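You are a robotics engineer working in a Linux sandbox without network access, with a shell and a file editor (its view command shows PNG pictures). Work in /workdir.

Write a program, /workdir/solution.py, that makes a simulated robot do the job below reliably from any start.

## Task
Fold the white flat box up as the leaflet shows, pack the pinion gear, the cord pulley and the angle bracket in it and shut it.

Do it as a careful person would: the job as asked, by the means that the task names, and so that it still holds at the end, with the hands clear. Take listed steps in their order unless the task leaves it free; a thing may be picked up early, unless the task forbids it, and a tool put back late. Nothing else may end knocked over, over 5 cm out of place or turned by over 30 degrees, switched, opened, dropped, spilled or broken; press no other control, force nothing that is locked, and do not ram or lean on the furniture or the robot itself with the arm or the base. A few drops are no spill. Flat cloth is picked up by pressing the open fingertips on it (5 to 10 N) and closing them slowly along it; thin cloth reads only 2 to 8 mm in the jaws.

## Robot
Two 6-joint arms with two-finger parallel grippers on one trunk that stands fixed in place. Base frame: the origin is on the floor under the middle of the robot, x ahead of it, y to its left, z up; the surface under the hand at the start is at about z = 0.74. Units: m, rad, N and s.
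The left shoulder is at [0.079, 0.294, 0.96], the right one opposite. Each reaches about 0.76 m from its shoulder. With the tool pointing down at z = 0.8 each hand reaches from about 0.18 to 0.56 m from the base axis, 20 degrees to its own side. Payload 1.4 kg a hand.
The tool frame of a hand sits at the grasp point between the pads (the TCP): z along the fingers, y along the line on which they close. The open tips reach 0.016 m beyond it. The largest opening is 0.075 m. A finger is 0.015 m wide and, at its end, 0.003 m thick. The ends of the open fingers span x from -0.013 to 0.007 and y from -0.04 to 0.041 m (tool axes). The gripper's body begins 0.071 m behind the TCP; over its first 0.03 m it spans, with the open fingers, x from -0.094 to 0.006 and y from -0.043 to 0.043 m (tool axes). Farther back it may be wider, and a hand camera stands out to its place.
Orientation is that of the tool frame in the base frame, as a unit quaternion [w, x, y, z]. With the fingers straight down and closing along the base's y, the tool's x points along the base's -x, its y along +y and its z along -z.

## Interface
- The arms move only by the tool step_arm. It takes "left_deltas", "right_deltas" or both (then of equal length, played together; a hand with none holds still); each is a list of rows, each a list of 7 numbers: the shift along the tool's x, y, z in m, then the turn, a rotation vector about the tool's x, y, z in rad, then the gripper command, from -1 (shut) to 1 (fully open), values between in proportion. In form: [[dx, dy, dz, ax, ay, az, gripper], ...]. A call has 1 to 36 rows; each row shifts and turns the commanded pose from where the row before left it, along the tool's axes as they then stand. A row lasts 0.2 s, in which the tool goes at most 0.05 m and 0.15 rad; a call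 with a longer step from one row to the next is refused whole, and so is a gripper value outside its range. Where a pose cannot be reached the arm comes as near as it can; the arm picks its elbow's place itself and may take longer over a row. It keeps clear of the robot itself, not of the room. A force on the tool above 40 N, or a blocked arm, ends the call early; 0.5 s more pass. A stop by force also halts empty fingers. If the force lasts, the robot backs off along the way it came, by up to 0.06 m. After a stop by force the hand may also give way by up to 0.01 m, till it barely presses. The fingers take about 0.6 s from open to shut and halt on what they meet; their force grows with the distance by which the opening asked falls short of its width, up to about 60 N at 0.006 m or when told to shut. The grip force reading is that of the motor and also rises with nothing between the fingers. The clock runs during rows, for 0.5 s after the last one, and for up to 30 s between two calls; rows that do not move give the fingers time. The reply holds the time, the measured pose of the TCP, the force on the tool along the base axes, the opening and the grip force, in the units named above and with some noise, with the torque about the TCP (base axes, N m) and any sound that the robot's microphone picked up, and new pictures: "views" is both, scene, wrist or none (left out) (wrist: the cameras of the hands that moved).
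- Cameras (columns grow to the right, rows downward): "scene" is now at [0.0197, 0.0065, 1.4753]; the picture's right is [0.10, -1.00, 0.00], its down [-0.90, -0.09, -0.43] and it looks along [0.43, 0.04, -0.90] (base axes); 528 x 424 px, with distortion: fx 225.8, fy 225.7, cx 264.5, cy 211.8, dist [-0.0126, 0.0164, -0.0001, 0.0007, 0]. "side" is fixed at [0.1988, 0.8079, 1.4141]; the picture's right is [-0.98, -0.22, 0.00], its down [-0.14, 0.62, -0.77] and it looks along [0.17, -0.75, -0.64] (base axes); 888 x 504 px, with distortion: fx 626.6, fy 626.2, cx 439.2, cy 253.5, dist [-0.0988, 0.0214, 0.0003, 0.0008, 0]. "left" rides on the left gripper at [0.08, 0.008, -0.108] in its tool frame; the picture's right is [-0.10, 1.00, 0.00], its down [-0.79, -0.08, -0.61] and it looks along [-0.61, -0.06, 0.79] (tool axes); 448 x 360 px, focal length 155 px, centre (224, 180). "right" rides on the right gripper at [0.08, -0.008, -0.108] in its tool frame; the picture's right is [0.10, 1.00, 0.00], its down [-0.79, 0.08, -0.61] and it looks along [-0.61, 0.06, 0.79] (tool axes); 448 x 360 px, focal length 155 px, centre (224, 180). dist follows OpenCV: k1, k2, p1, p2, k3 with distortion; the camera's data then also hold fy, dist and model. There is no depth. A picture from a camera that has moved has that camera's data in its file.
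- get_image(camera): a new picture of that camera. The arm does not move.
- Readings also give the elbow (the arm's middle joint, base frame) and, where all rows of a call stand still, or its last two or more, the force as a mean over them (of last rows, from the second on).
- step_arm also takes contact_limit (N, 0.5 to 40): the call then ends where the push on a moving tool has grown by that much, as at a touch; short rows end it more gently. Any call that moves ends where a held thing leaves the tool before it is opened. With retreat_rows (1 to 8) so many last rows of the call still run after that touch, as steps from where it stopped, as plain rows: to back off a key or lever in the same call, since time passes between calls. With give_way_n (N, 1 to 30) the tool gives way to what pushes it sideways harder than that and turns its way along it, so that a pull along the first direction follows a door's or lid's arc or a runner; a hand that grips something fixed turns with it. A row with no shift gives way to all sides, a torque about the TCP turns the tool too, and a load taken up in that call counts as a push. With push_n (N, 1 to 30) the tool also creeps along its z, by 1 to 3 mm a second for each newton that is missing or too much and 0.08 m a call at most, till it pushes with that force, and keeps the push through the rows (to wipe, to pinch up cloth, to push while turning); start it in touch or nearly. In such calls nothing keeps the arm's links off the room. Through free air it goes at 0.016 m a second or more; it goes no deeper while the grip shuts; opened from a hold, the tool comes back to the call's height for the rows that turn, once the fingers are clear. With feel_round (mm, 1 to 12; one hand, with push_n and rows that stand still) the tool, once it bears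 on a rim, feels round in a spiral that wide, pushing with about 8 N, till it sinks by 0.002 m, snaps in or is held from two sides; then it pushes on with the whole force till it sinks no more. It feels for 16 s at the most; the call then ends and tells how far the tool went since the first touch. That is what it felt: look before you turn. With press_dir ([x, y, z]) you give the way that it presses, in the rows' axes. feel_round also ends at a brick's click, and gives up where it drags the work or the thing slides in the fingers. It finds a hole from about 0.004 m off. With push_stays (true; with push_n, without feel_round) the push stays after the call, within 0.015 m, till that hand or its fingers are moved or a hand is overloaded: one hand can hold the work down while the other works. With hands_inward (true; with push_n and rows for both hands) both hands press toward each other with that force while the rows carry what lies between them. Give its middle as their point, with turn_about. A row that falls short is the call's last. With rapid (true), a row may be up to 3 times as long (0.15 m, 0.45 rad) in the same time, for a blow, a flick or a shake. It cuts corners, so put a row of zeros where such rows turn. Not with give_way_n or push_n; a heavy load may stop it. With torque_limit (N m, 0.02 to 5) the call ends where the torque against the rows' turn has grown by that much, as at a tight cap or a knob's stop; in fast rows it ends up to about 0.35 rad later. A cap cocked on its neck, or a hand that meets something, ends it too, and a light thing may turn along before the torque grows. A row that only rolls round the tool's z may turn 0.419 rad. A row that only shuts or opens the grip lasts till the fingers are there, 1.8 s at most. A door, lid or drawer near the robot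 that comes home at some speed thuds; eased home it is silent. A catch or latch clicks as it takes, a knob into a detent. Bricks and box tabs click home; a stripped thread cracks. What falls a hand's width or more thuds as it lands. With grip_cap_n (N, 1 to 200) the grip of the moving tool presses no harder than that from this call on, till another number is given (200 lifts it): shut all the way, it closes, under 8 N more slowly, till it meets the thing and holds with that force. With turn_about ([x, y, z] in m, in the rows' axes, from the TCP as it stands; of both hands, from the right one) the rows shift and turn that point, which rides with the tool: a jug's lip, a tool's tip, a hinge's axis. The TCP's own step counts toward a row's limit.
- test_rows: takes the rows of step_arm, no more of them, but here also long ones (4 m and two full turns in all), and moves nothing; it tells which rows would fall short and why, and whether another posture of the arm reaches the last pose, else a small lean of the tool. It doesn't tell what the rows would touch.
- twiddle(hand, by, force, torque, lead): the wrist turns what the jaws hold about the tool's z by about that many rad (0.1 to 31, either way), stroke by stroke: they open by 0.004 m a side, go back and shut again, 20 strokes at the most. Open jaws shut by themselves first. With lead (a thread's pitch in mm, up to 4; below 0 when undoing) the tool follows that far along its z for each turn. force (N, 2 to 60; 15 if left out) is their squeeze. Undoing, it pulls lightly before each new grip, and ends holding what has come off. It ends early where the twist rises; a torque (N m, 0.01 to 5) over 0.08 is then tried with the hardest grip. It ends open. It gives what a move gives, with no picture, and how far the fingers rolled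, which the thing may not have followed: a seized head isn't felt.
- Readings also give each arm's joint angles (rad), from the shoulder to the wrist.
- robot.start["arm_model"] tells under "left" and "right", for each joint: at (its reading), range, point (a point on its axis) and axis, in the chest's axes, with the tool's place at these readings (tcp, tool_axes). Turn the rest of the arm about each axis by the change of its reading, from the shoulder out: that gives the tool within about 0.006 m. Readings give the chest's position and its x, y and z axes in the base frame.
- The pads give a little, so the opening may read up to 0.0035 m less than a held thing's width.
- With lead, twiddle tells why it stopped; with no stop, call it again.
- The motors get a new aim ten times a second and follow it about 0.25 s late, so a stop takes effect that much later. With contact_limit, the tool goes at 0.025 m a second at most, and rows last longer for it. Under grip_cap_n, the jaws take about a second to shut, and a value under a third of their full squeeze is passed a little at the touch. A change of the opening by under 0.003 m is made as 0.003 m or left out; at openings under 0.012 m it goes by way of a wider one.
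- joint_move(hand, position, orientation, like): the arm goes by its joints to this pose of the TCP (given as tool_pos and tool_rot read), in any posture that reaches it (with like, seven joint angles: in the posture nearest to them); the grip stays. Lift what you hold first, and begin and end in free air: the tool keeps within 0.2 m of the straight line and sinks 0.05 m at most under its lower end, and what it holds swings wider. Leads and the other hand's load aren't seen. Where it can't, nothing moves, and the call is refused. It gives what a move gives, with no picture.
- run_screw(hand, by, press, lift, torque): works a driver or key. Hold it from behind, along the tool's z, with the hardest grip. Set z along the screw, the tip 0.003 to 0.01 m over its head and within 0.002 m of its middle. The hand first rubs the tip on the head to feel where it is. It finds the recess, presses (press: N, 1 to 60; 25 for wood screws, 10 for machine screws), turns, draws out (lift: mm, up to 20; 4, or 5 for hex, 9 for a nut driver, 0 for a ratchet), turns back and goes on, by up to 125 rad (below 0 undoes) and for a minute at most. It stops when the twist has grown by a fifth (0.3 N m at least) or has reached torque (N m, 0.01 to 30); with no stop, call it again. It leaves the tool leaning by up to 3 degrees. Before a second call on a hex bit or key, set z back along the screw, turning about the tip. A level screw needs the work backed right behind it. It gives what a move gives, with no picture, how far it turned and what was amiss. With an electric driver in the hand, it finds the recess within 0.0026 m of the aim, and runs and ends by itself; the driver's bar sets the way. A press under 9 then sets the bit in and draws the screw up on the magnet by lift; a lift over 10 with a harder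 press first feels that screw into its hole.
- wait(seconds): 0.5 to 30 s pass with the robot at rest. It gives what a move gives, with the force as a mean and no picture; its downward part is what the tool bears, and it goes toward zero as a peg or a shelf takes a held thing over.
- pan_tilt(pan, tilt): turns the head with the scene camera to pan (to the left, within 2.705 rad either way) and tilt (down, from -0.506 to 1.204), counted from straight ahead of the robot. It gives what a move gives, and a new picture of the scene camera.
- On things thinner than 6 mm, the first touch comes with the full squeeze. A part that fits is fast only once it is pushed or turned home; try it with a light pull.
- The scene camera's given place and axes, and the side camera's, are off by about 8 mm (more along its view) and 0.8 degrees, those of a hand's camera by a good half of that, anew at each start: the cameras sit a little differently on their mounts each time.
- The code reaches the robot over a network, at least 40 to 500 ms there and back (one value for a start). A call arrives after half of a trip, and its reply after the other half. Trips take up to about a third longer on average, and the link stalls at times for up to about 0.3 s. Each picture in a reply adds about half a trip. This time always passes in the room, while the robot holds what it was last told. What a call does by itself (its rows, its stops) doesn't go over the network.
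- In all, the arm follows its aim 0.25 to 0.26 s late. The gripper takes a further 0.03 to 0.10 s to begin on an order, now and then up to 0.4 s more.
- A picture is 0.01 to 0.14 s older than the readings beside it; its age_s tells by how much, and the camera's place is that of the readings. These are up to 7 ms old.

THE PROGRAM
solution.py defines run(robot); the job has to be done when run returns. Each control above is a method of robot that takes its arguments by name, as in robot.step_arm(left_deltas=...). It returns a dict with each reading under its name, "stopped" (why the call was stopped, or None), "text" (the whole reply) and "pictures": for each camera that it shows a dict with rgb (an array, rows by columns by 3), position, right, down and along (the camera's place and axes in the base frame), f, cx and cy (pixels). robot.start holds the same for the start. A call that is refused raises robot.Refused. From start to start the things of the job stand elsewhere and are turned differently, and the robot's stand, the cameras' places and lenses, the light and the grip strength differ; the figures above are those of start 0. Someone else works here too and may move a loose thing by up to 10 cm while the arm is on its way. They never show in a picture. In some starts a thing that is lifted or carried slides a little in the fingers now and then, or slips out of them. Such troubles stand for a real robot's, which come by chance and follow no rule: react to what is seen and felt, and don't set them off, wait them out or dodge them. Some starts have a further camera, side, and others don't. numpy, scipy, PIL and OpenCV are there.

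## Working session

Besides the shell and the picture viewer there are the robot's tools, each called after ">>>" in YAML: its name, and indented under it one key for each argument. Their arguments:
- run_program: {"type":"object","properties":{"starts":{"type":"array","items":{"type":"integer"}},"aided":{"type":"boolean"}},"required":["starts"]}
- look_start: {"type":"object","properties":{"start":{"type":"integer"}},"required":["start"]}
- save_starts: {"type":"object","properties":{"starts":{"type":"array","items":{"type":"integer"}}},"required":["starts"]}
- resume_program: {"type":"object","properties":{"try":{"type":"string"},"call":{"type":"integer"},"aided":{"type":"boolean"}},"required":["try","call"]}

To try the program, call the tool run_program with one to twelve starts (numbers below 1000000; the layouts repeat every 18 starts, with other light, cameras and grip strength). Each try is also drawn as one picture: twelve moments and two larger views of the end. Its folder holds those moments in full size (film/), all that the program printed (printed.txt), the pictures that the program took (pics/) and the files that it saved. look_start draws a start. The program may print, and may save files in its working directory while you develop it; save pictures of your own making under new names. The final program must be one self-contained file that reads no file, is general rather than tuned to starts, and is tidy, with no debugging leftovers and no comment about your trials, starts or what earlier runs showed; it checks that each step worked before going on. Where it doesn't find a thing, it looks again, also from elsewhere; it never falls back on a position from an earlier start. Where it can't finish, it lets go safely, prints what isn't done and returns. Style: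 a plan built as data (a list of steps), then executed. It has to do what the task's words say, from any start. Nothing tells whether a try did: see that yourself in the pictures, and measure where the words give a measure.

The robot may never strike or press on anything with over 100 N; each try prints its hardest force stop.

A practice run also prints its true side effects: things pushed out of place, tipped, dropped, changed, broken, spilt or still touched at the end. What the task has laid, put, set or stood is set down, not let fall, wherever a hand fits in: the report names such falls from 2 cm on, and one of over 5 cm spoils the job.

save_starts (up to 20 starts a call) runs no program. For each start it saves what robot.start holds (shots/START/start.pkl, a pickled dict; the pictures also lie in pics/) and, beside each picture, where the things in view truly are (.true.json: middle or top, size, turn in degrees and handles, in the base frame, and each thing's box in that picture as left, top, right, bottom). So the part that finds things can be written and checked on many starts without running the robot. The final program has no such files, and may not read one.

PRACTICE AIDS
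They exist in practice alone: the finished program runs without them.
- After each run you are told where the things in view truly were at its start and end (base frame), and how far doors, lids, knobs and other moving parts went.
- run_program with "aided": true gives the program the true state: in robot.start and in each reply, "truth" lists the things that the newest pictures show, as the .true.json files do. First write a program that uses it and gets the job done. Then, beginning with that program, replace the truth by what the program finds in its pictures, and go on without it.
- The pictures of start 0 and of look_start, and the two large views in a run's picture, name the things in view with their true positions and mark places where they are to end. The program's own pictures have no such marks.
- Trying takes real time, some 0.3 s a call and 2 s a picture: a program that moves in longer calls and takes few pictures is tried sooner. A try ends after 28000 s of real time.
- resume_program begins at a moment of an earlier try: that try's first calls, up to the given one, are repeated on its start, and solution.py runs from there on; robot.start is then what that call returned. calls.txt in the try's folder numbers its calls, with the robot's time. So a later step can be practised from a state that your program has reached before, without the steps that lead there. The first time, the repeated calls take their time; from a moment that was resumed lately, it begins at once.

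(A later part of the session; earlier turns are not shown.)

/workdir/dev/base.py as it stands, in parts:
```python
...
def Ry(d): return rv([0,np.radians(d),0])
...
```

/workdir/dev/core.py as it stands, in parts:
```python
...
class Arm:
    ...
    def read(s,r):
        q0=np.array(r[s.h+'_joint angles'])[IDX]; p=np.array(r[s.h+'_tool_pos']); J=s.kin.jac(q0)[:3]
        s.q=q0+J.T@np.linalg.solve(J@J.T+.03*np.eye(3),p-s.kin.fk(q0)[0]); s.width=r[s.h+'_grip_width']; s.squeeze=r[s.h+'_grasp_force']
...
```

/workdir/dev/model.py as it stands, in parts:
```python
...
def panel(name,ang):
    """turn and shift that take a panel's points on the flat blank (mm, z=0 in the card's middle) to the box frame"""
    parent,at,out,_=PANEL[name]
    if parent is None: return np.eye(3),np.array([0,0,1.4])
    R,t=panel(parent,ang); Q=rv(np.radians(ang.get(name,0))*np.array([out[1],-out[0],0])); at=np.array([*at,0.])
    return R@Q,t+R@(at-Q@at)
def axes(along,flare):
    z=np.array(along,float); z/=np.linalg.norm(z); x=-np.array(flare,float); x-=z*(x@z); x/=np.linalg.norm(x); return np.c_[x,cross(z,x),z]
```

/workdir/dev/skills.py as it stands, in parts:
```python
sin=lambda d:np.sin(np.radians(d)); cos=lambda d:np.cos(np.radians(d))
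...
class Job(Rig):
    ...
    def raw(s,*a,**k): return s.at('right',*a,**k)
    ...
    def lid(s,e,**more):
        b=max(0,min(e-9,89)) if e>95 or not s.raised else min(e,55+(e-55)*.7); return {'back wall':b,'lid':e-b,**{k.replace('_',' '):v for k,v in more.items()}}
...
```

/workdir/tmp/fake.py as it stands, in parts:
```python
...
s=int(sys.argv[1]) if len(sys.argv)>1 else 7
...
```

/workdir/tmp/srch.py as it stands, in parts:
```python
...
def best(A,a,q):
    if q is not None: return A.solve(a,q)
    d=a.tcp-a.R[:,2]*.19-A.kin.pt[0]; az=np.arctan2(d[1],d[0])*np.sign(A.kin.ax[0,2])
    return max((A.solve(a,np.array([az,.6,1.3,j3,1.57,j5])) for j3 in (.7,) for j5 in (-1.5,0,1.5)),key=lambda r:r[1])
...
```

```bash
cd /workdir; cat dev/skills.py
```

```text
sin=lambda d:np.sin(np.radians(d)); cos=lambda d:np.cos(np.radians(d))
AHEAD=Rz(-90)
class Job(Rig):
    def sync(s):
        t=s.T['white flat box']; s.box=np.array([*t['centre'][:2],t['yaw']])
    def frame(s,box=None):
        x,y,yaw=s.box if box is None else box; return np.array([x,y,TABLE]),Rz(yaw)
    def at(s,h,p,R,finger=0,grip=None,force=(0,0,0),span=None,off=None,box=None,**k):
        """aim given in the box frame (mm) for the right hand, mirrored for the left; finger: 0 between the tips, 1 or -1 the tip on the tool's +y or -y side"""
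        O,B=s.frame(box); M=np.diag([SIGN[h],1,1.]); m=np.diag([1,SIGN[h],1.])
        off=TIP+[0,finger*(grip if span is None else span)/2 if finger else 0,0] if off is None else np.array(off)
        return Aim(O+B@M@np.array(p)*1e-3,B@M@R@m,m@off,grip,B@M@np.array(force,float),**k)
    def where(s,h,off=None):
        O,B=s.frame(); return np.round(1e3*B.T@(s.arm[h].point(off)-O)*[SIGN[h],1,1],1)
    def home(s,h): return Aim([.3,-.29*SIGN[h],.93],AHEAD@hand(),free=True)
    def rise(s,h,z=.075):
        a=s.arm[h].aim; return a.moved(UP*max(0,TABLE+z-a.p[2]),force=(0,0,0),free=False)
    def over(s,h,a,z=.075):
        return [s.rise(h,z),a.moved(UP*max(0,TABLE+z-a.p[2]),force=(0,0,0),free=True),a.but(force=(0,0,0))]
    def away(s,*hs): s.move(v=.03,**{h:[s.rise(h),s.home(h)] for h in hs})
    def rep(s,tag,hs,*names):
        t=s.T['white flat box']; hs=[hs] if isinstance(hs,str) else hs
        print(f'{s.n:3d} {tag}',*[f"{h[0]}{s.where(h)} F{np.round(s.frame()[1].T@s.arm[h].force()*[SIGN[h],1,1],1)} w{s.arm[h].width*1e3:.1f} g{s.arm[h].squeeze:.0f}" for h in hs],
              *[f"{n}={s.T[n]['now']:.0f}{'' if s.T[n]['at']==s.n else '?'}" for n in names if n in s.T],f"box{np.round(np.array(t['centre'])*1e3).astype(int)} {t['yaw']:.0f} t{t['tilt']}")
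    def snap(s,cam,tag,hs,*names):
        s.pic(cam,cam[0] if cam!='scene' else 'c'); s.rep(tag,hs,*names)
    def calib_all(s):
        for h in H:
            obs=[]
            for p,R in (((20,30,113),hand(30)),((75,30,76),hand(0,35)),((50,0,75),hand(80,0,-20)),((30,40,64),hand(20,0,5)),((60,20,74),hand(10,15,-10))):
                s.move(hold=2,**{h:s.at(h,p,R,grip=OPEN,free=True,box=(.34,0,-90)),OTHER[h]:s.home(OTHER[h])}); c=s.pic(h,'cal'+h[0]); f=fit_cam(c,s.box)
                if f and f['n']>60: obs.append((c,f)); cost=calibrate(s.arm[h],obs)
            print(h,len(obs),round(cost,1),np.degrees(s.arm[h].x[:6]))
    def follow(s,hs,tol=.003,n=3,most=7):
        for i in range(n):
            e={h:(s.arm[h].aim.p-s.arm[h].point())*[1,1,0] for h in hs}
            if max(map(np.linalg.norm,e.values()))<tol: break
            P={}
            for h in hs:
                a=s.arm[h].aim; f=a.force+170*e[h]; f[:2]*=min(1,most/np.linalg.norm(f[:2])); P[h]=a.but(force=f,free=False)
            s.move(touch=True,**P)
    def drag(s,goal):
        goal=np.array(goal,float); spot=lambda h,box,z=3,**k:s.at(h,(105,0,z),Rz((-90-box[2])*SIGN[h])@hand(0,20),grip=0,box=box,**k)
        s.move(**{h:s.over(h,spot(h,s.box,12)) for h in H}); s.move(touch=True,**{h:spot(h,s.box,force=(0,0,-7)) for h in H})
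        way={}
        for h in H:
            s.arm[h].touched(.003); A=[spot(h,s.box+(goal-s.box)*t,force=(0,0,-4)) for t in np.linspace(0,1,5)]; d=A[-1].p-A[0].p; d/=np.linalg.norm(d)+.003
            way[h]=[a.but(force=a.force+2.2*d) for a in A]
        s.move(v=.014,touch=True,**way); s.rep('drag',H); s.follow(H); s.rep('drag',H)
        s.move(touch=True,hold=0,**{h:[s.arm[h].aim.but(force=(0,0,-3)),s.rise(h),s.home(h)] for h in H})
    def bite(s,h,u,a0,w):
        n=h+' side'; at=lambda lean,grip,span,N,z=3:s.at(h,(u,-30,z),hand(0,lean),FI,grip,(0,0,-N),span)
        g0=(86.5+37.5*cos(a0)-u)*1e-3; g=min(OPEN,g0+.011); lean=np.degrees(.003/g0)+.7 if a0<5 else 0
        s.move(touch=True,**{h:s.over(h,at(lean,g,g,0,9),.04)+[at(lean,g,g,20)]}); s.arm[h].touched(.003); s.rep('press',h)
        s.move(touch=True,cap=18,hold=3,**{h:at(lean,0,g0,20)})
        s.move(touch=True,w=w,hold=0,**{h:at(-33,0,g0-.006,20)}); s.rep('lifted',h,n); g=min(OPEN,g0+.008)
        s.move(touch=True,cap=200,w=.12,**{h:[at(-33,g,g,8),at(-15,g,g,0,35)]}); s.snap(h,'rest',h,n); s.sync()
    def lift_side(s,h):
        for i in range(4):
            a=s.T[h+' side']['now']
            if a<5: s.bite(h,74,0,.12)
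            elif a<13: s.bite(h,55,a,.055)
    def stand_side(s,h,trials=((4,0),)):
        o=OTHER[h]; n=h+' side'; N=(n,h+' front ear'); a0=s.T[n]['now']; R=hand(10,38)
        def arc(a,f,gap=0):
            p=max(38,min(a,64)); w=np.array([cos(a),0,sin(a)]); t=np.array([-sin(a),0,cos(a)]); x=np.array([cos(max(a,38)),0,sin(max(a,38))])
            return s.at(h,np.array([86.5,0,1.4])+37.5*w-1.5*t-9*x+[gap,0,0],hand(0,90-p),-FI,.028,f*t)
        s.move(touch=True,**{o:s.over(o,s.press(o,(18,0),0,R).moved(.008*UP))+[s.press(o,(18,0),20,R)],h:s.over(h,arc(a0,0,18),.04)}); s.arm[o].touched(.003); s.snap(h,'ready',h,*N); s.sync()
        held=s.arm[o].aim; lean=lambda a:held.but(force=held.force-.45*a.force*[1,1,0],free=False)
        for way in ([arc(a0,0,2),arc(a0+8,2.5),arc(max(a0+15,42),4.6),arc(60,5.4),arc(78,5.5),arc(95,5.5)],):
            s.move(touch=True,v=.012,**{h:way,o:[lean(a) for a in way]}); s.rep('push',h,*N)
        for hard,secs in trials:
            way=[arc(95,5),arc(112,5.6),arc(130,5.6),arc(141,6),arc(143,6).but(force=arc(143,6).force-hard*UP)]
            s.move(touch=True,v=.012,**{h:way,o:[lean(a) for a in way]}); s.snap(h,f'push {hard}',h,*N)
            if secs: s.note(s.rb.wait(seconds=secs)); s.snap(h,f'held {secs}',h,*N)
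            way=[arc(135,4),arc(115,1),arc(90,0),arc(76,0)]
            s.move(touch=True,**{h:way,o:[lean(a) for a in way]}); s.snap(h,'stood',h,*N)
        s.move(**{h:way[-1].moved(.04*UP)}); s.away(*H); s.sync()
    def press(s,h,p,N,R=None,push=(0,0)):
        return s.at(h,(*p,3),hand(20,25) if R is None else R,grip=0,force=(*push,-N))
    def on(s,h,name,ang,p,R,*a,**k):
        """aim given on the flat blank (for the right half), carried along with a panel"""
        Q,t=panel(name,ang); return s.at(h,Q@np.array([*p,0.][:3])+t,Q@R,*a,**k)
    def upto(s,h,aims):
        A=s.arm[h]; q=A.qd
        for i,a in enumerate(aims):
            q,m=A.solve(a,q)
            if m<.05: return aims[:i]
        return aims
    def ear(s,h,end):
        e=f"{'back' if end>0 else 'front'} ear"; n=f'{h} {e}'; a0=s.T[n]['now']; s1=s.T[h+' side']['now']; s0=min(s1,79); first=a0
        R=axes((-cos(12),end*sin(12),0),(0,end,0))
        at=lambda a,g,side=80,u=104.5:s.on(h,'right '+e,{'right side':side,'right '+e:a},(u,end*86.5),R,0,g)
        come=lambda u:at(a0,.03+(first-a0)*3e-4,s1,104.5).but(R=at(first,0,s0).R).moved(UP*(u-104.5)*1e-3)
        while s.arm[h].solve(come(150))[1]<.06 and first<50: first+=2
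        print('to',first)
        s.move(**{h:[s.rise(h),come(150).but(free=True),come(104.5)]}); s.rep('round',h,n)
        s.move(touch=True,hold=2,**{h:[come(104.5).but(grip=.012),at(first,0,s0),None]}); s.rep('shut',h,n)
        way=s.upto(h,[at(a,0) for a in [*np.linspace(first,120,5)[1:],*range(122,152,2)]]); print('to',120+2*(len(way)-4))
        s.move(touch=True,w=.135,hold=2,**{h:way[:4]+way[-1:]}); s.rep('turned',h,n,h+' side')
        s.move(touch=True,w=.13,**{h:[at(115,0),at(97,0,86),at(82,0,91),at(82,.022,91),None,at(82,.022,91,150)]}); s.snap(h,'ear',h,n,h+' side'); s.sync()
    def ears(s,h):
        o=OTHER[h]; s.move(touch=True,**{o:s.over(o,s.press(o,(55,140),0,hand(10,35)).moved(.008*UP))+[s.press(o,(55,140),10,hand(10,35))]}); s.sync()
        s.ear(h,1); s.ear(h,-1); s.away(*H); s.sync()
    def raw(s,*a,**k): return s.at('right',*a,**k)
    def rep2(s,tag,*names):
        t=s.T['white flat box']; O,B=s.frame()
        print(f'{s.n:3d} {tag}',*[f"{h[0]}{np.round(1e3*B.T@(s.arm[h].point()-O)).astype(int)} F{np.round(B.T@s.arm[h].force()).astype(int)} w{s.arm[h].width*1e3:.1f} g{s.arm[h].squeeze:.0f}" for h in H if s.arm[h].aim.p[2]<.92],
              *[f"{''.join(w[0] for w in n.split())}={s.T[n]['now']:.0f}{'' if s.T[n]['at']==s.n else '?'}" for n in names if n in s.T],f"box{np.round(np.array(t['centre'])*1e3).astype(int)} {t['yaw']:.0f} t{t['tilt']}")
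    def take(s,h,name):
        t=s.T[name]; x,y=t['centre'][:2]; az=np.degrees(np.arctan2(y+.3*SIGN[h],x-.06))
        face=az if name!='angle bracket' else (t['yaw']-az+90)%180-90+az
        a=Aim([x,y,TABLE+.003],Rz(face)@AHEAD@hand(),grip=OPEN)
        s.move(**{h:s.over(h,a)}); s.grip(h,0,20); print(name,round(s.arm[h].width*1e3,1)); return face
    def put(s,h,x,y,face,z=.003):
        a=Aim([x,y,TABLE+z],Rz(face)@AHEAD@hand(),grip=0); g=s.arm[h].width+.016
        s.move(touch=True,**{h:s.over(h,a.moved(.01*UP))+[a.but(force=(0,0,-3))]}); s.move(touch=True,cap=200,**{h:[a.but(grip=g),None,a.moved(.075*UP,grip=g)]})
    def turn_box(s,goal):
        h='right'; a0=s.T['right side']['now']; R=axes((-cos(25),sin(25),0),(0,1,0)); goal=np.array(goal,float)
        at=lambda g,u=106,box=None,N=0:s.on(h,'right side',{'right side':91},(u,15),R,0,g,(0,0,-N),box=box)
        mid=lambda b:b[:2]+(Rz(b[2])@[0,.052,0])[:2]
        def way(t):
            yaw=s.box[2]+(goal[2]-s.box[2])*t; m=mid(s.box)+(mid(goal)-mid(s.box))*t-[.015*np.sin(np.pi*t)*abs(goal[2]-s.box[2])/90,0]
            return np.r_[m-(Rz(yaw)@[0,.052,0])[:2],yaw]
        s.move(**{h:[s.rise(h),at(.032,150).but(free=True),at(.032)]}); s.move(touch=True,hold=2,**{h:[at(.012),at(0),None]})
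        s.move(touch=True,w=.1,hold=2,**{h:[at(0,box=way(t)) for t in np.linspace(0,1,7)[1:]]})
        s.move(touch=True,**{h:[at(.025,box=goal),None,at(.025,150,goal)]}); s.snap(h,'turned',h,'right side'); s.sync()
    def hold(s,N=18,p=(-8,30),lean=-33):
        o='left'; a=s.raw((*p,3),hand(-90,lean),grip=0,force=(0,0,-N)); s.move(touch=True,**{o:s.over(o,a.moved(.008*UP))+[a]}); s.arm[o].touched(.003); s.sync()
    def tipped(s,a,pivot,deg):
        """an aim carried round a line along u through pivot (v, z in mm); positive lifts what lies behind it"""
        O,B=s.frame(); c=O+B@np.array([0,*pivot])*1e-3; Q=rv(B[:,0]*np.radians(deg)); return a.but(p=c+Q@(a.p-c),R=Q@a.R,free=False)
    def under_front(s):
        h,o='right','left'; a0=s.T['left side']['now']; R=axes((-cos(25),-sin(25),0),(0,-1,0))
        at=lambda g,u=106:s.on(o,'right side',{'right side':91},(u,25),R,0,g)
        low=lambda v,z=4,g=.042:s.raw((-48,v,z),hand(-90,52),-FI,g)
        s.move(**{o:[s.rise(o),at(.032,150).but(free=True),at(.032)],h:s.over(h,low(-156,12),.05)}); s.move(touch=True,hold=2,**{o:[at(.012),at(0),None]})
        s.move(touch=True,**{o:s.tipped(at(0),(244,0),-3.6),h:low(-156)}); s.pic(h,'r'); s.rep2('tilted','front wall')
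        s.move(touch=True,v=.015,**{h:low(-125)}); s.rep2('under','front wall')
        rest=lambda *a:s.tipped(at(*a),(244,0),-1.8)
        s.move(touch=True,**{o:[rest(0),rest(.025),None,rest(.025,160)],h:[None,None,None,low(-125,4,.022)]}); s.pic(h,'r'); s.rep2('rests','front wall')
    def raise_front(s):
        h,o='right','left'; N=('front wall','wall top','inner wall'); B=s.frame()[1]; U=-48
        d=lambda a:np.array([0,-cos(a),sin(a)]); n=lambda a:np.array([0,sin(a),cos(a)])
        def arc(a,f):
            p=max(38,min(a,55))
            return s.raw(np.array([U,-100,1.4])+40*d(a)-1.5*n(a)-11*d(max(a,38)),hand(-90,90-p),-FI,.018 if a<40 else .012,f*n(a))
        s.hold(23,(3,-78),-42); held=s.arm[o].aim; lean=lambda a:held.but(force=held.force-.15*a.force*[1,1,0],free=False); s.rep2('held',*N); k=1
        for part in (((20,3),(42,5.4)),((60,6.6),(75,6.8)),((90,6.8),(102,6.8))):
            way=[arc(a,k*f) for a,f in part]; s.move(touch=True,v=.012,**{h:way,o:[lean(a) for a in way]}); s.pic(o,o[0]); s.rep2(f'A{part[-1][0]} k{k:.2f}',*N)
            k*=1+np.clip(150*(way[-1].p-s.arm[h].point())@B@n(part[-1][0])/part[-1][1],-.15,.15)
        s.note(s.rb.wait(seconds=6)); R=axes((0,1,0),(1,0,0))
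        at=lambda a,b,g=0,f=0,v=-121,u=U:s.on(h,'inner wall',{'front wall':a,'wall top':b},(u,v),R,0,g,f*n(a))
        s.move(touch=True,v=.015,hold=2,**{h:[arc(85,3.5),arc(64,.5),at(0,66,.014),at(0,66),None],o:held.but(free=False)}); s.rep2('pinched',*N)
        s.move(**{o:[held.but(force=(0,0,0),free=False),held.moved(B@[0,.04,.05],force=(0,0,0),free=False)]}); s.hold(20,(-8,32),-35); way=s.upto(h,[at(a,66-a/8,0,min(3,a/8)) for a in range(8,53,4)]); print('to',4+4*len(way))
        s.move(touch=True,w=.1,hold=5,**{h:way[:-1:4]+way[-1:]}); s.pic(o,'l'); s.rep2('lifted',*N)
        s.move(touch=True,w=.12,**{h:[at(27,62),at(27,62,.028),None,at(27,62,.028,0,-160)]}); s.pic(h,h[0]); s.rep2('rest',*N); s.sync()
        if s.T['front wall']['now']<15 or s.T['wall top']['now']<35: raise Trouble('front')
    def roll_front(s):
        h,o='right','left'; N=('front wall','wall top','inner wall','left front ear','left side'); B=s.frame()[1]; a0=s.T[N[0]]['now']
        n=lambda a:np.array([0,sin(a),cos(a)])
        def near(a,f,g=.064,back=0,lean=50,r=32):
            out=1.5+8*np.tan(np.radians(max(0,40-a)))
            return s.raw(np.array([-5,-62.5-r*cos(a),1.4+r*sin(a)])-out*n(a)+back*np.array([0,-sin(50),cos(50)]),hand(-90,lean),-FI,g,f*n(a))
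        far=lambda v,z,lean,g,fv,fz:s.raw((-5,v,z),hand(-90,lean),FI,g*1e-3,(0,fv,fz))
        s.move(**{h:[s.rise(h,.1),near(a0-10,0,back=50).but(free=True)]})
        held=s.arm[o].aim; lean=lambda f:held.but(force=held.force+B@[0,-f,0]); k=1
        for part in (((a0-10,0),(a0+5,1.5),(45,4.2),(58,5.5)),((74,6.3),(85,6.5))):
            way=[near(a,k*f,r=min(32,39-a/8)) for a,f in part]; s.move(touch=True,v=.012,**{h:way,o:[lean(.4*f*sin(a)) for a,f in part]}); s.pic(o,o[0]); s.rep2(f'up{part[-1][0]} k{k:.2f}',*N)
            k*=1+np.clip(150*(way[-1].p-s.arm[h].point())@B@n(part[-1][0])/part[-1][1],-.2,.2)
        step=lambda z,tilt,g,fv,fz:s.raw((-5,-63.5,z),hand(-90,tilt),-FI,g*1e-3,(0,fv,fz))
        if not s.move(touch=True,v=.012,**{h:[step(27,55,50,6.2*k,0),step(27,55,37,5.5*k,0)]}): raise Trouble('cut')
        s.rep2('narrow',*N)
        for x in ((28,38,34,1.5,-7),(28,25,31,-1.5,-12),(26,8,29,-1,-11),(22,0,26,0,-9),(20,0,17,0,-6),(20,0,6,0,-5)):
            s.insist(v=.012,hold=2,**{h:step(*x),o:held.but(free=False)}); s.pic(o,o[0]); s.rep2(f'roll{x}',*N)
        s.mark('pinched'); s.lock_front()
    def lock_front(s):
        h,o='right','left'; N=('front wall','wall top','inner wall','left front ear','left side'); B=s.frame()[1]; u,v,z=s.where(h); L=40.4-z; held=s.arm[o].aim
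        pry=lambda t,g:s.raw((u,v,40.4),hand(-90,-t),grip=g,force=(0,0,-12),off=TIP+[0,-FI*g/2,-L*1e-3])
        s.insist(**{o:[held.but(force=(0,0,0)),held.moved(B@[0,.03,.05],force=(0,0,0)),held.moved(B@[0,.09,.05],force=(0,0,0))]})
        for t in (8,16,24):
            g=(7.5+L*sin(t))/cos(t); s.insist(hold=2,**{h:pry(t,g*1e-3)}); s.pic(o,o[0]); s.rep2(f'pry{t} {g:.1f}',*N)
        s.mark('pried'); a=pry(24,g*1e-3+.012); b=pry(5,.026).but(force=(0,0,0)).moved(B@[0,-.004,0])
        s.move(touch=True,**{h:[a,None,b,b.moved(.05*UP)]}); s.pic(h,h[0]); s.rep2('free',*N)
    def seat(s):
        h='right'; a=s.raw((0,-59,41),hand(0),grip=0)
        s.move(touch=True,**{h:s.over(h,a.moved(.006*UP),.08)+[a.but(force=(0,0,-22))]}); s.pic(h,'r'); s.rep2('seated','front wall','wall top','inner wall'); s.move(touch=True,**{h:s.rise(h,.09)}); s.pic(h,'r'); s.rep2('free','front wall','wall top','inner wall'); s.sync()
    def pack(s,h,name,u,face):
        t=s.T[name]; x,y=t['centre'][:2]; f=face if name!='angle bracket' else (t['yaw']-face+90)%180-90+face; a=Aim([x,y,TABLE+.003],Rz(f)@AHEAD@hand(),grip=OPEN)
        s.move(**{h:[s.rise(h,.09),a.moved(.05*UP,free=True)]}); s.pic(h,'p'); s.move(**{h:a}); print(name,s.grip(h,0,20)); s.move(**{h:s.rise(h,.07)}); s.pic(h,'p')
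        O,B=s.frame(); p=O+B@[u*1e-3,.005,0]; s.put(h,p[0],p[1],face,.006); s.pic(h,'p'); print(name,s.T[name]['centre'],np.round(p,3))
    def lid(s,e,**more):
        b=max(0,min(e-9,89)) if e>95 or not s.raised else min(e,55+(e-55)*.7); return {'back wall':b,'lid':e-b,**{k.replace('_',' '):v for k,v in more.items()}}
    raised=False
    def grab(s,h,g,u=106,v=-5,N=0): return s.on(h,'right side',{'right side':90},(u,v),axes((-cos(20),sin(20),0),(0,1,0)),0,g,(0,0,-N))
    def clamp(s,h):
        s.move(**{h:[s.rise(h,.09),s.grab(h,.026,150).but(free=True),s.grab(h,.026)]}); s.move(touch=True,hold=2,**{h:[s.grab(h,.012),s.grab(h,0),None]})
    def unclamp(s,h): s.move(touch=True,**{h:[s.grab(h,0),s.grab(h,.022),None,s.grab(h,.022,160),s.home(h)]})
    def raise_back(s):
        h,o='right','left'; N=('back wall','lid','right lid wing'); s.raised=False
        def spade(e,f=0,out=0,down=0):
            t=np.clip((e-10)/70,0,1); be=95-25*t; ang=s.lid(e); Q,p=panel('lid',ang); R=Q@Ry(-30)@axes((-sin(be),-cos(be),0),(-cos(be),sin(be),0))
            return s.raw(Q@[111+out,152+32*t,-down]+p,R,grip=.034,force=f*Q[:,2],off=TIP+[0,-.017,-.017])
        s.clamp(o); low=lambda out:spade(0,0,out,-15)
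        s.move(touch=True,w=.05,**{o:s.tipped(s.grab(o,0,N=4),(-64,0),9),h:s.over(h,low(35),.06)}); s.pic(h,'r'); s.rep2('tilted',*N)
        s.move(touch=True,**{h:low(0)}); s.move(touch=True,**{o:s.grab(o,0,N=10),h:spade(22,1.5)}); s.pic(h,'r'); s.rep2('level',*N)
        for part in ((40,60),(80,95,108)):
            s.move(touch=True,hold=3,**{h:[spade(e,2.3) for e in part]}); s.pic(h,'r'); s.rep2(f'up{part[-1]}',*N)
        s.raised=True; s.mark('up'); s.fold_wing(h,100,25)
    def wing(s,h,e,w,g=0,back=0):
        R=axes((-sin(70),-cos(70),0),(-cos(70),sin(70),0)); return s.on(h,'right lid wing',s.lid(e,right_lid_wing=w),np.array([93,180,0])-back*R[:,2],R,0,g)
    def fold_wing(s,h,e,w):
        N=('back wall','lid',h+' lid wing')
        s.move(touch=True,hold=2,**{h:[s.wing(h,e,w,.03),s.wing(h,e,w,.012),s.wing(h,e,w),None]}); s.rep2('wing pinched',*N)
        s.move(touch=True,w=.12,hold=3,**{h:[s.wing(h,a,b) for a,b in (((e+95)/2,55),(95,85),(90,112))]}); s.rep2('wing turned',*N)
        s.move(touch=True,w=.12,**{h:[s.wing(h,80,85),s.wing(h,68,62),s.wing(h,68,62,.03),None,s.wing(h,68,62,.03,45)]}); s.pic(h,h[0]); s.rep2('wing rest',*N); s.sync()
    def rest(s): return s.T['back wall']['now']+s.T['lid']['now']
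    def left_wing(s):
        h='left'; e=s.rest(); s.clamp('right'); s.move(**{h:[s.rise(h,.15),s.wing(h,e,20,.045,50).but(free=True)]}); s.pic(h,'l'); s.move(**{h:s.wing(h,e,20,.045)}); s.fold_wing(h,e,25)
    def flap(s):
        h='right'; N=('back wall','lid','lid flap'); be=65; R=axes([-cos(be),-sin(be),0],[-sin(be),cos(be),0]); e=s.rest()
        at=lambda e,f,g=0,back=0:s.on(h,'lid flap',s.lid(e,lid_flap=f),np.array([-40,227,0])-back*R[:,2],R,0,g)
        f0=next(f for f in range(0,61,5) if min(s.arm[h].solve(at(e,f,0,b))[1] for b in (0,35))>.08); print('to',f0)
        s.move(**{h:[s.rise(h,.2),at(e,f0,.05,35).but(free=True)]}); s.pic(h,'r'); s.move(**{h:at(e,f0,.05)}); s.move(touch=True,hold=2,**{h:[at(e,f0,.015),at(e,f0),None]}); s.rep2('flap pinched',*N)
        s.unclamp('left'); way=s.upto(h,[at(e+(40-e)*f/130,f) for f in (60,80,100,115,120,125,130,135)]); print('to',len(way))
        s.move(touch=True,w=.12,**{h:way}); s.note(s.rb.wait(seconds=8)); s.pic('scene','c'); s.rep2('held',*N)
        s.move(touch=True,w=.12,**{h:[at(55,100),at(68,78),at(68,78,.03),None,at(68,78,.03,40)]}); s.pic(h,'r'); s.rep2('rest',*N); s.sync()
FI=1 if (hand()@[0,1,0])[0]<0 else -1
PLACE=(.352,0,-90); FACING=(.36,0,-90)
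SIDEWAYS=(.37,-.03,0)
```

```bash
cd /workdir; cat tmp/e2.py tmp/fake.py tmp/geo.py tmp/srch.py dev/vis.py dev/flat.py dev/sheet.py mk.sh; tail -25 runs/030_start5/solution.py | cut -c1-260
```

```text
def run(robot):
    s=restore(robot,'/workdir/runs/039_start5/front.state',Job); s.sync(); s.seat(); s.turn_box(FACING)
    s.pack('right','cord pulley',0,90); s.pack('right','angle bracket',48,90); s.away('right'); s.pack('left','pinion gear',-48,-90); s.pic('scene','c'); s.sync(); s.mark('packed')
    s.raise_back(); s.mark('wing'); s.flap(); s.mark('flap'); s.left_wing(); s.mark('wings')
# kinematic stand-in for the robot: checks reach and catches typos before a real try
import sys; sys.path.insert(0,'/workdir/tmp'); import geo
import sys,json,glob,pickle,numpy as np,os
src=open('/workdir/solution.py').read(); G={'__name__':'sol'}; exec(src,G)
s=int(sys.argv[1]) if len(sys.argv)>1 else 7
class Fake:
    class Refused(Exception): pass
    def __init__(f):
        f.start=pickle.load(open(f'/workdir/shots/{s}/start.pkl','rb')); f.start['truth']=[t for p in glob.glob(f'/workdir/shots/{s}/pics/*.true.json') for t in json.load(open(p))['things']]
        f.kin={h:G['Kin'](f.start['arm_model'][h]) for h in G['H']}; f.q={h:f.kin[h].at for h in f.kin}; f.c={h:f.kin[h].fk(f.q[h]) for h in f.kin}; f.t=0
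    def step_arm(f,**k):
        r=dict(f.start,text='',stopped=None,truth=None); f.t+=.7+.2*max(len(k.get(h+'_deltas',[])) for h in f.kin)
        for h in f.kin:
            for row in k.get(h+'_deltas',[]):
                assert np.linalg.norm(row[:3])<=.05 and np.linalg.norm(row[3:6])<=.15,row
                p,R=f.c[h]; f.c[h]=(p+R@row[:3],R@G['rv'](row[3:6])); f.q[h]=f.kin[h].ik(*f.c[h],f.q[h],lim=False)[0]
            r[h+'_joint angles']=np.insert(f.q[h],2,0); r[h+'_tool_pos']=f.kin[h].fk(f.q[h])[0]
        return r
    def wait(f,seconds): return f.step_arm(left_deltas=[])
    def get_image(f,camera): return dict(f.start,truth=None,pictures={camera:f.start['pictures']['scene']})
os.makedirs('/workdir/tmp/fk',exist_ok=True); os.chdir('/workdir/tmp/fk')
G['fit_cam']=lambda *a:dict(n=99); G['calibrate']=lambda *a:0; G['Arm'].learn=G['Arm'].touched=lambda *a:None; G['Rig'].settle=lambda *a,**k:None; G['print']=lambda *a,**k:print(*a) if a[0]=='to' else None
J=G['Job']; d0=J.drag
def drag(j,goal): d0(j,goal); j.T['white flat box'].update(centre=[*goal[:2],.741],yaw=goal[2])
J.drag=drag; l0=J.lift_side
def lift(j,h): l0(j,h); j.T.setdefault(h+' side',dict(at=0))['now']=15
ss=J.stand_side
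def stand(j,h,*a): ss(j,h,*a); j.T[h+' side']['now']=87
J.stand_side=stand; J.lift_side=lift; rf=J.raise_front
def raisef(j,*a): j.T['front wall']['now']=30; j.T['wall top']['now']=60; rf(j,*a)
J.raise_front=raisef; tb=J.turn_box
def turn(j,goal): tb(j,goal); j.T['white flat box'].update(centre=[*goal[:2],.741],yaw=goal[2]); j.sync()
J.turn_box=turn; J.rest=lambda j:62
Rig=G['Rig']; pl=Rig.plan
def plan(j,P,v,w):
    out=pl(j,P,v,w); m=[9,9,9,9]
    for i in range(len(next(iter(out.values())))):
        W=[]; C=[]
        for h in G['H']:
            A=j.arm[h]; q,a=out[h][i] if h in out else (A.qd,A.aim); W.append(geo.world(*A.pose(q),a.grip)); C.append(geo.world(*A.pose(q+A.kin.jac(q).T@np.r_[a.force,G['cross'](a.R@a.off,a.force)]/G['KP']),a.grip))
        m=np.minimum(m,[geo.gap(*W),min(map(geo.plat,W)),min(w[60:,2].min() for w in W)-.74,min(geo.gap(*C),geo.gap(C[0],W[1]),geo.gap(W[0],C[1]))])
    if m[0]<.045 or m[3]<.035 or m[1]<.035 or m[2]<.012: print('tight at call',j.n+1,'hands/platform/table/commanded',np.round(m*1e3),sys._getframe(2).f_code.co_name,sys._getframe(2).f_lineno)
    return out
Rig.plan=plan
fk=Fake(); r0=G["restore"]
def rs(rb,*a):
    b=r0(rb,*a)
    for h in G["H"]: fk.q[h]=b.arm[h].qc; fk.c[h]=b.arm[h].cmd
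    return b
G["restore"]=rs
G['LEAST']=0; G["run"](fk); print('fake ok',round(fk.t),'s')
# hand shape as points, for clearance checks in the dry run
import numpy as np
from scipy.spatial import cKDTree
def _box(lo,hi,n=5): return np.stack(np.meshgrid(*[np.linspace(a,b,max(2,int((b-a)/12)+1)) for a,b in zip(lo,hi)]),-1).reshape(-1,3)
def hand_pts(g):
    P=[]
    for z in np.arange(16.5,-72,-6):
        x0=np.interp(-z,[-16.5,6,26,45,71],[-4,-24,-45,-90,-94]); t=np.interp(-z,[-16.5,8,45,71],[2.5,7,24,24])
        for x in np.linspace(x0,5,max(2,int((5-x0)/10))):
            for y in (0,t): P+=[(x,min(g/2+y,max(43,g/2+3)),z),(x,-min(g/2+y,max(43,g/2+3)),z)]
    return np.vstack([P,_box((-94,-46,-101),(6,46,-71)),_box((-76,-32,-215),(-12,32,-101)),_box((72,-19,-128),(98,19,-102)),_box((0,-8,-135),(72,8,-120))])*1e-3
def world(p,R,g): return hand_pts(g*1e3)@R.T+p
def gap(A,B): return cKDTree(A).query(B)[0].min()
def plat(A): return np.hypot(np.maximum(A[:,0]-.16,0),np.maximum(A[:,2]-.89,0)).min()
import sys; sys.path.insert(0,'/workdir/tmp'); import geo,pickle,itertools,numpy as np
G={'__name__':'s'}; exec(open('/workdir/solution.py').read(),G); globals().update({k:v for k,v in G.items() if not k.startswith('__')})
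class R0: start=pickle.load(open('/workdir/shots/5/start.pkl','rb'))
s=restore(R0,'/workdir/runs/039_start5/front.state',Job)
import cv2
BASE={'front wall':90,'wall top':90,'inner wall':90,'left side':90,'right side':90,**{f'{a} {b} ear':85 for a in H for b in ('front','back')}}
def clear(P,ang,skip):
    O,B=s.frame(); P=(P-O)@B*1e3; best=99
    for n in PANEL:
        if n in skip: continue
        Q,t=panel(n,ang); L=(P-t)@Q; poly=np.array(PANEL[n][3]); lo,hi=poly.min(0),poly.max(0)
        d=np.linalg.norm(np.c_[np.maximum(np.maximum(lo-L[:,:2],L[:,:2]-hi),0),L[:,2]],axis=1).min(); best=min(best,d)
    return best
def best(A,a,q):
    if q is not None: return A.solve(a,q)
    d=a.tcp-a.R[:,2]*.19-A.kin.pt[0]; az=np.arctan2(d[1],d[0])*np.sign(A.kin.ax[0,2])
    return max((A.solve(a,np.array([az,.6,1.3,j3,1.57,j5])) for j3 in (.7,) for j5 in (-1.5,0,1.5)),key=lambda r:r[1])
def track(h,n,p,R,seq,other=None,tilt=0):
    A=s.arm[h]; q=None; st=''
    for e,f,*more in seq:
        b=min(e,55+(e-55)*.4) if not more else more[0]; ang={**BASE,'back wall':b,'lid':e-b,n:f}; Q,t=panel(n,ang)
        a=s.raw(Q@[*p,0]+t,Q@R,0,0); q,m=best(A,a,q); P=geo.world(*A.pose(q),.003)
        c=('%d'%np.argmin(np.minimum(q-A.kin.rng[:,0],A.kin.rng[:,1]-q)) if m>-1 else 'r') if m<.08 else 'p' if geo.plat(P)<.03 else 't' if P[:,2].min()<.745 else 'b' if clear(P,ang,[n])<2.5 else 'h' if other is not None and geo.gap(P,other)<.04 else '.'
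        if c in 'r012345': q=None
        st+=c
    return st
def proj(c,P):
    P=np.atleast_2d(P)-c['position']; x=P@c['right']; y=P@c['down']; z=P@c['along']; x=x/z; y=y/z
    if 'dist' in c:
        k1,k2,p1,p2,k3=c['dist']; r2=x*x+y*y; d=1+k1*r2+k2*r2*r2+k3*r2**3
        x,y=x*d+2*p1*x*y+p2*(r2+2*x*x),y*d+p1*(r2+2*y*y)+2*p2*x*y
    return np.c_[c['f']*x+c['cx'],c.get('fy',c['f'])*y+c['cy']]
def rect(c,O,U,V,ur,vr,res):
    us=np.arange(ur[0],ur[1],res); vs=np.arange(vr[0],vr[1],res)
    P=O+us[None,:,None]*U+vs[:,None,None]*V
    m=proj(c,P.reshape(-1,3)).reshape(len(vs),len(us),2).astype(np.float32)-.5
    return cv2.remap(np.ascontiguousarray(c['rgb'][...,::-1]),m[...,0],m[...,1],cv2.INTER_CUBIC)
def grid(im,ur,vr,res,step=.01):
    ov=im.copy()
    for u in np.arange(np.ceil(ur[0]/step),ur[1]/step):
        x=int(round((u*step-ur[0])/res)); cv2.line(ov,(x,0),(x,im.shape[0]),(0,0,255) if u==0 else (255,200,0),1)
        if u%2==0: cv2.putText(im,str(int(round(u*step*1000))),(x+1,12),0,.4,(0,255,255),1);cv2.putText(ov,str(int(round(u*step*1000))),(x+1,12),0,.4,(0,255,255),1)
    for v in np.arange(np.ceil(vr[0]/step),vr[1]/step):
        y=int(round((v*step-vr[0])/res)); cv2.line(ov,(0,y),(im.shape[1],y),(0,0,255) if v==0 else (255,200,0),1)
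        if v%2==0: cv2.putText(im,str(int(round(v*step*1000))),(1,y-1),0,.4,(0,255,255),1);cv2.putText(ov,str(int(round(v*step*1000))),(1,y-1),0,.4,(0,255,255),1)
    return cv2.addWeighted(im,.7,ov,.3,0)
HALF=np.array([(0,244.5),(66,244.5),(78,216),(83,216),(83,208),(111,197.5),(111,139),(104.5,125.5),(95,113.5),(83,107),(83,100),(87,100),(90,105),(112,105),(121.5,86),(121.5,59.5),(124,59.5),(124,-59.5),(121.5,-59.5),(121.5,-86),(112,-105),(90,-105),(87,-100),(83.5,-100),(83.5,-106.5),(81,-140),(65,-140),(64,-143),(31,-143),(30,-140),(0,-140)])*1e-3
OUT=np.vstack([HALF[:-1],(HALF*[-1,1])[::-1][:-1]])
def samples(poly,step=.004,sign=1):
    P=[];N=[]
    for a,b in zip(poly,np.roll(poly,-1,0)):
        L=np.linalg.norm(b-a)
        if L<.009: continue
        t=(b-a)/L; k=max(1,int((L-.004)/step))
        for s in (np.arange(k)+.5)/k: P.append(a+t*(.002+s*(L-.004))); N.append(sign*np.array([-t[1],t[0]]))
    return np.array(P),np.array(N)
SP,SN=samples(OUT)
def cam_T(c): return np.array(c['position'],float),Rot.from_matrix(np.c_[c['right'],c['down'],c['along']]).as_matrix()
def with_T(c,p,R): return dict(c,position=p,right=R[:,0],down=R[:,1],along=R[:,2])
def fit_cam(c,box,ranges=(25,16,10,6,4,3,3),ztop=.743):
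    """camera pose from the flat blank at box=(x,y,yaw)"""
    Rb=Rz(box[2]); P=np.c_[SP,np.zeros(len(SP))]@Rb.T+[box[0],box[1],ztop]; N=np.c_[SN,np.zeros(len(SN))]@Rb.T
    T=np.cross(N,[0,0,1.]); g=cv2.GaussianBlur(c['rgb'][...,2].astype(np.float32),(0,0),.6); h,w=g.shape
    p,R=cam_T(c); p0,R0=p,R; mid=P.mean(0)
    for rg in ranges:
        cc=with_T(c,p,R); x=proj(cc,P); t=proj(cc,P+1e-3*T)-x; t/=np.linalg.norm(t,axis=1)[:,None]; n=np.c_[-t[:,1],t[:,0]]; n*=np.sign(((proj(cc,P+1e-3*N)-x)*n).sum(1))[:,None]
        s=np.arange(-rg-2,rg+2.01,.5); X=(x[:,None]+s[None,:,None]*n[:,None]-.5).astype(np.float32)
        I=cv2.remap(g,X[...,0],X[...,1],cv2.INTER_LINEAR,borderValue=np.nan)
        D=(I[:,:-2]-I[:,2:])[:,3:-3]; out=I[:,8:]; inn=I[:,:-8]; white=np.nanpercentile(I[:,:4],70)
        D=np.nan_to_num(D*(inn>.65*white)*(out>.22*white)*(out<.8*inn)); k=np.clip(D.argmax(1),1,D.shape[1]-2); i=np.arange(len(k))
        a,b,d=D[i,k-1],D[i,k],D[i,k+1]; ok=(b>.06*white)&(a>0)&(d>0)&(b>=a)&(b>=d)&((P-p)@R[:,2]>.03)
        off=s[4:-4][k]+.25*(a-d)/np.minimum(a-2*b+d,-1e-6); tg=x+off[:,None]*n
        if ok.sum()<20: return None
        def res(v): return ((proj(with_T(c,p+v[:3],rv(v[3:])@R),P[ok])-tg[ok])*n[ok]).sum(1)
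        for it in range(4):
            r=res(np.zeros(6)); J=np.array([(res(np.eye(6)[j]*1e-5)-r)/1e-5 for j in range(6)]).T
            W=1/(1+(r/max(.5,rg/5))**2); Pr=np.diag([1/.01**2]*3+[1/.06**2]*3)*(rg/3)**2*.3
            A=J.T@(W[:,None]*J)+Pr; v=-np.linalg.solve(A,J.T@(W*r)+Pr@np.r_[p-p0,logR(R@R0.T)]); p=p+v[:3]; R=rv(v[3:])@R
    return dict(p=p,R=R,rms=np.sqrt((W*r*r).sum()/W.sum()),n=int((abs(r)<1).sum()),P=P[ok][abs(r)<1.2],tg=tg[ok][abs(r)<1.2],nrm=n[ok][abs(r)<1.2],A=A)
def find_tip(rgb,guess):
    x0,y0=int(guess[0])-16,int(guess[1])-14
    g=cv2.resize(rgb[y0:y0+36,x0:x0+32].max(2).astype(np.float32),None,fx=4,fy=4,interpolation=cv2.INTER_CUBIC)
    dark=np.percentile(g[-24:],15); bg=np.median(g[:16])
    for it in range(2):
        m=(g<(dark+bg)/2).astype(np.uint8); n,lab=cv2.connectedComponents(m); row=lab[-1][lab[-1]>0]
        if not len(row) or bg<dark+30: return None
        m=lab==np.bincount(row).argmax(); ys,xs=np.nonzero(m); top=ys.min()
        if top<12: return None
        x=xs[ys<top+8].mean(); bg=np.median(g[top-12:top-6,max(0,int(x)-8):int(x)+8])
    if np.ptp(xs[ys<top+8])>28: return None
    return np.array([x0+(x+.5)/4,y0+top/4])
import sys,glob,pickle,cv2,numpy as np
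exec(open('/workdir/dev/base.py').read());exec(open('/workdir/dev/vis.py').read())
# usage: sheet.py run pattern [cols] [width] [halfsize m] [first] [last]
run=glob.glob(f'/workdir/runs/{sys.argv[1]}*'); pats=sys.argv[2].split(','); cols=int(sys.argv[3]) if len(sys.argv)>3 else 4; W=int(sys.argv[4]) if len(sys.argv)>4 else 400; hs=float(sys.argv[5]) if len(sys.argv)>5 else .2
a=int(sys.argv[6]) if len(sys.argv)>6 else 0; z=int(sys.argv[7]) if len(sys.argv)>7 else 9999
out=[]
for fn in sorted(f for r in run for p in pats for f in glob.glob(f'{r}/*_{p}.pkl')):
    d=pickle.load(open(fn,'rb')); c=d['pic']; im=c['rgb'][...,::-1]
    if not a<=d['n']<=z: continue
    if 'q' in c: x,y,r=224,150,min(180,hs*900)
    else:
        C=np.array(d['T']['white flat box']['centre'])+[0,0,.03]; x,y=proj(c,C)[0]; r=hs*c['f']/((C-c['position'])@c['along'])
    s=W/(2*r); M=np.array([[s,0,W/2-x*s],[0,s,W*.4-y*s]]); o=cv2.warpAffine(np.ascontiguousarray(im),M,(W,int(W*.8)),flags=cv2.INTER_CUBIC)
    cv2.putText(o,fn.split('/')[-1][:-4],(3,14),0,.5,(0,255,255),1); out.append(o)
while len(out)%cols: out.append(out[0]*0)
cv2.imwrite('/workdir/tmp/a.png',np.vstack([np.hstack(out[i:i+cols]) for i in range(0,len(out),cols)]))
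cat dev/base.py dev/vis.py dev/flat.py dev/core.py dev/model.py dev/skills.py "$@" > solution.py
        s.move(touch=True,v=.012,**{h:[push(a0+5,0,0,55,4,.5),push(70,0,0,45,4,1.8),push(90,0,0,30,4,3.6)],o:lean(1.5)}); s.pic(o,o[0]); s.rep2('up',*N)
        for step in ((90,10,0,28,8,6.3),(90,35,0,20,20,7,10),(90,65,0,10,34,7.3,5),(90,92,0,0,40,8),(90,92,22,0,38,10,-18),(90,92,45,0,30,11.5,-33)):
            a=push(*step); s.move(touch=True,v=.012,**{h:a,o:lean(max(0,(B.T@a.force)[1]/2.3))}); s.pic(o,o[0]); s.rep2(f'roll{step[1]+step[2]}',*N)
        mid=lambda g,z,f:s.raw((-5,-64+max(g,.009)*500,z),hand(-90),0,g,(0,0,-f))
        s.move(touch=True,hold=2,**{h:[mid(.02,17,8),mid(.014,15,6)]}); s.pic(o,o[0]); s.rep2('pinch',*N)
        s.move(touch=True,hold=3,**{h:[mid(.008,14,6)]}); s.pic(o,o[0]); s.rep2('pinch',*N)
        s.move(touch=True,hold=3,**{h:[mid(0,12,14)]}); s.pic(o,o[0]); s.rep2('shut',*N)
        s.move(touch=True,cap=200,**{h:[mid(.009,15,0),mid(.009,15,0).but(grip=.025),None,mid(.009,70,0).but(grip=.025)]}); s.pic(h,h[0]); s.rep2('free',*N)
FI=1 if (hand()@[0,1,0])[0]<0 else -1
PLACE=(.352,0,-90)
SIDEWAYS=(.37,-.03,0)
def run(robot):
    s=restore(robot,'/workdir/runs/020_start5/placed.state',Job); s.sync()
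    for h,n,x,y in (('left','pinion gear',.33,.37),):
        f=s.take(h,n); s.put(h,x,y,f); s.away(h)
    for h in ('right','left'):
        s.lift_side(h); s.stand_side(h,((8,12),))
        if s.T[h+' side']['now']<LEAST: return
    s.turn_box(PLACE); s.away('right'); s.mark('sides')
    for h in ('right','left'): s.ears(h)
    s.snap('scene','ears',(),'left side','right side'); s.mark('ears'); s.sync()
    s.turn_box(SIDEWAYS); s.away('right'); s.mark('side')
    s.under_front(); s.hold(); s.mark('under'); s.raise_front(); s.mark('raised')
    s.roll_front(); s.away('right'); s.away('left'); s.snap('scene','front',(),'left side','right side'); s.mark('front')
LEAST=79
```

View /workdir/start0/pics/000_side.png

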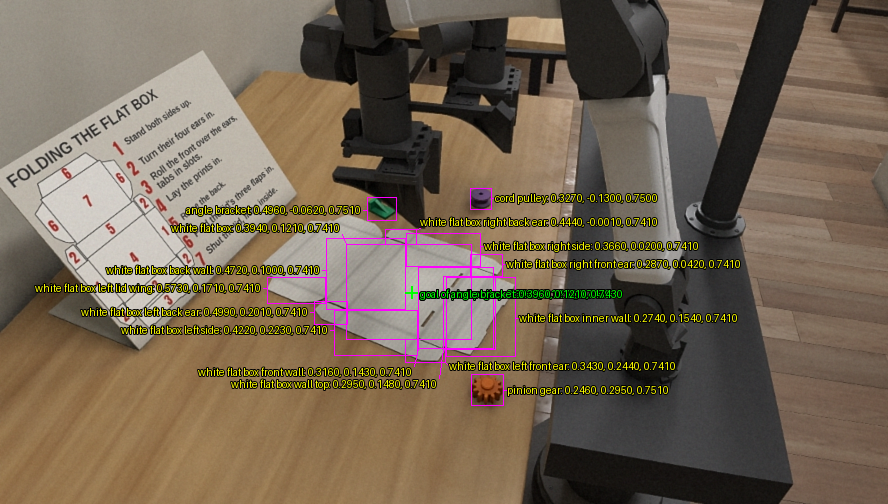

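```bash
cd /workdir; sh mk.sh tmp/e2.py; python3 tmp/fake.py 5 2>&1 | tail -12; cat > tmp/s1.py <<'E'
exec(open('/workdir/tmp/srch.py').read())
s.box=np.array(FACING); A=s.arm['right']
for x0 in (.36,.345,.33):
  s.box=np.array([x0,0,-90])
  for be1,ln in ((70,30),(60,30),(70,15),(60,15),(50,15)):
    q=None; st=[]
    for e in (0,22,40,60,80,90,95,100,108,115):
        s.raised=False
        t=np.clip((e-10)/70,0,1); be=95-(95-be1)*t; ang=s.lid(e); Q,p=panel('lid',ang); R=Q@Ry(-(30+(ln-30)*t))@axes((-sin(be),-cos(be),0),(-cos(be),sin(be),0))
        a=s.raw(Q@[111,152+32*t,0]+p,R,grip=.034,off=TIP+[0,-.017,-.017]); q,m=best(A,a,q); st.append('%5.2f'%m+str(np.argmin(np.minimum(q-A.kin.rng[:,0],A.kin.rng[:,1]-q))))
    print(x0,be1,ln,*st)
print(A.kin.rng)
E
python3 tmp/s1.py
```

```text
tight at call 199 hands/platform/table/commanded [199.  35.  15. 199.] raise_back 505
Traceback (most recent call last):
  File "/workdir/tmp/fake.py", line 51, in <module>
    G['LEAST']=0; G["run"](fk); print('fake ok',round(fk.t),'s')
                  ~~~~~~~~^^^^
  File "<string>", line 533, in run
  File "<string>", line 507, in raise_back
  File "<string>", line 216, in move
  File "/workdir/tmp/fake.py", line 36, in plan
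    out=pl(j,P,v,w); m=[9,9,9,9]
  File "<string>", line 211, in plan
sol.Trouble: right hand cannot reach [ 0.3972 -0.111   0.8588] [ 0.3484  0.4545  2.8424 -1.5625  0.9535 -0.4196] -0.026585493712118158
0.36 70 30  0.554  0.574  0.604  0.664  0.682  0.482  0.382  0.303 -0.033 -0.343
0.36 60 30  0.554  0.564  0.604  0.704  0.842  0.602  0.492  0.392  0.262  0.113
0.36 70 15  0.554  0.524  0.474  0.464  0.514  0.544  0.542  0.452  0.332  0.163
0.36 60 15  0.554  0.514  0.484  0.524  0.654  0.694  0.642  0.532  0.392  0.272
0.36 50 15  0.554  0.514  0.504  0.594  0.794  0.854  0.752  0.632  0.472  0.332
0.345 70 30  0.554  0.574  0.604  0.674  0.622  0.412  0.322  0.242 -0.083 -0.423
0.345 60 30  0.554  0.564  0.604  0.714  0.772  0.542  0.432  0.332  0.202  0.063
0.345 70 15  0.554  0.524  0.474  0.464  0.514  0.554  0.482  0.392  0.272  0.103
0.345 60 15  0.554  0.514  0.484  0.524  0.654  0.692  0.582  0.472  0.332  0.212
0.345 50 15  0.554  0.514  0.504  0.594  0.794  0.822  0.692  0.572  0.412  0.282
0.33 70 30  0.554  0.574  0.604  0.674  0.552  0.352  0.262  0.192 -0.143 -0.503
0.33 60 30  0.554  0.574  0.614  0.714  0.712  0.482  0.372  0.282  0.152  0.013
0.33 70 15  0.554  0.524  0.474  0.464  0.524  0.512  0.412  0.332  0.212  0.043
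0.33 60 15  0.554  0.524  0.484  0.524  0.654  0.632  0.512  0.412  0.272  0.152
0.33 50 15  0.554  0.514  0.504  0.604  0.804  0.752  0.632  0.512  0.352  0.222
[[-2.5831  3.0194]
 [-1.5359  2.0595]
 [ 0.0349  3.0543]
 [-1.5359  1.5359]
 [ 0.0349  3.1067]
 [-2.0595  2.0595]]
```

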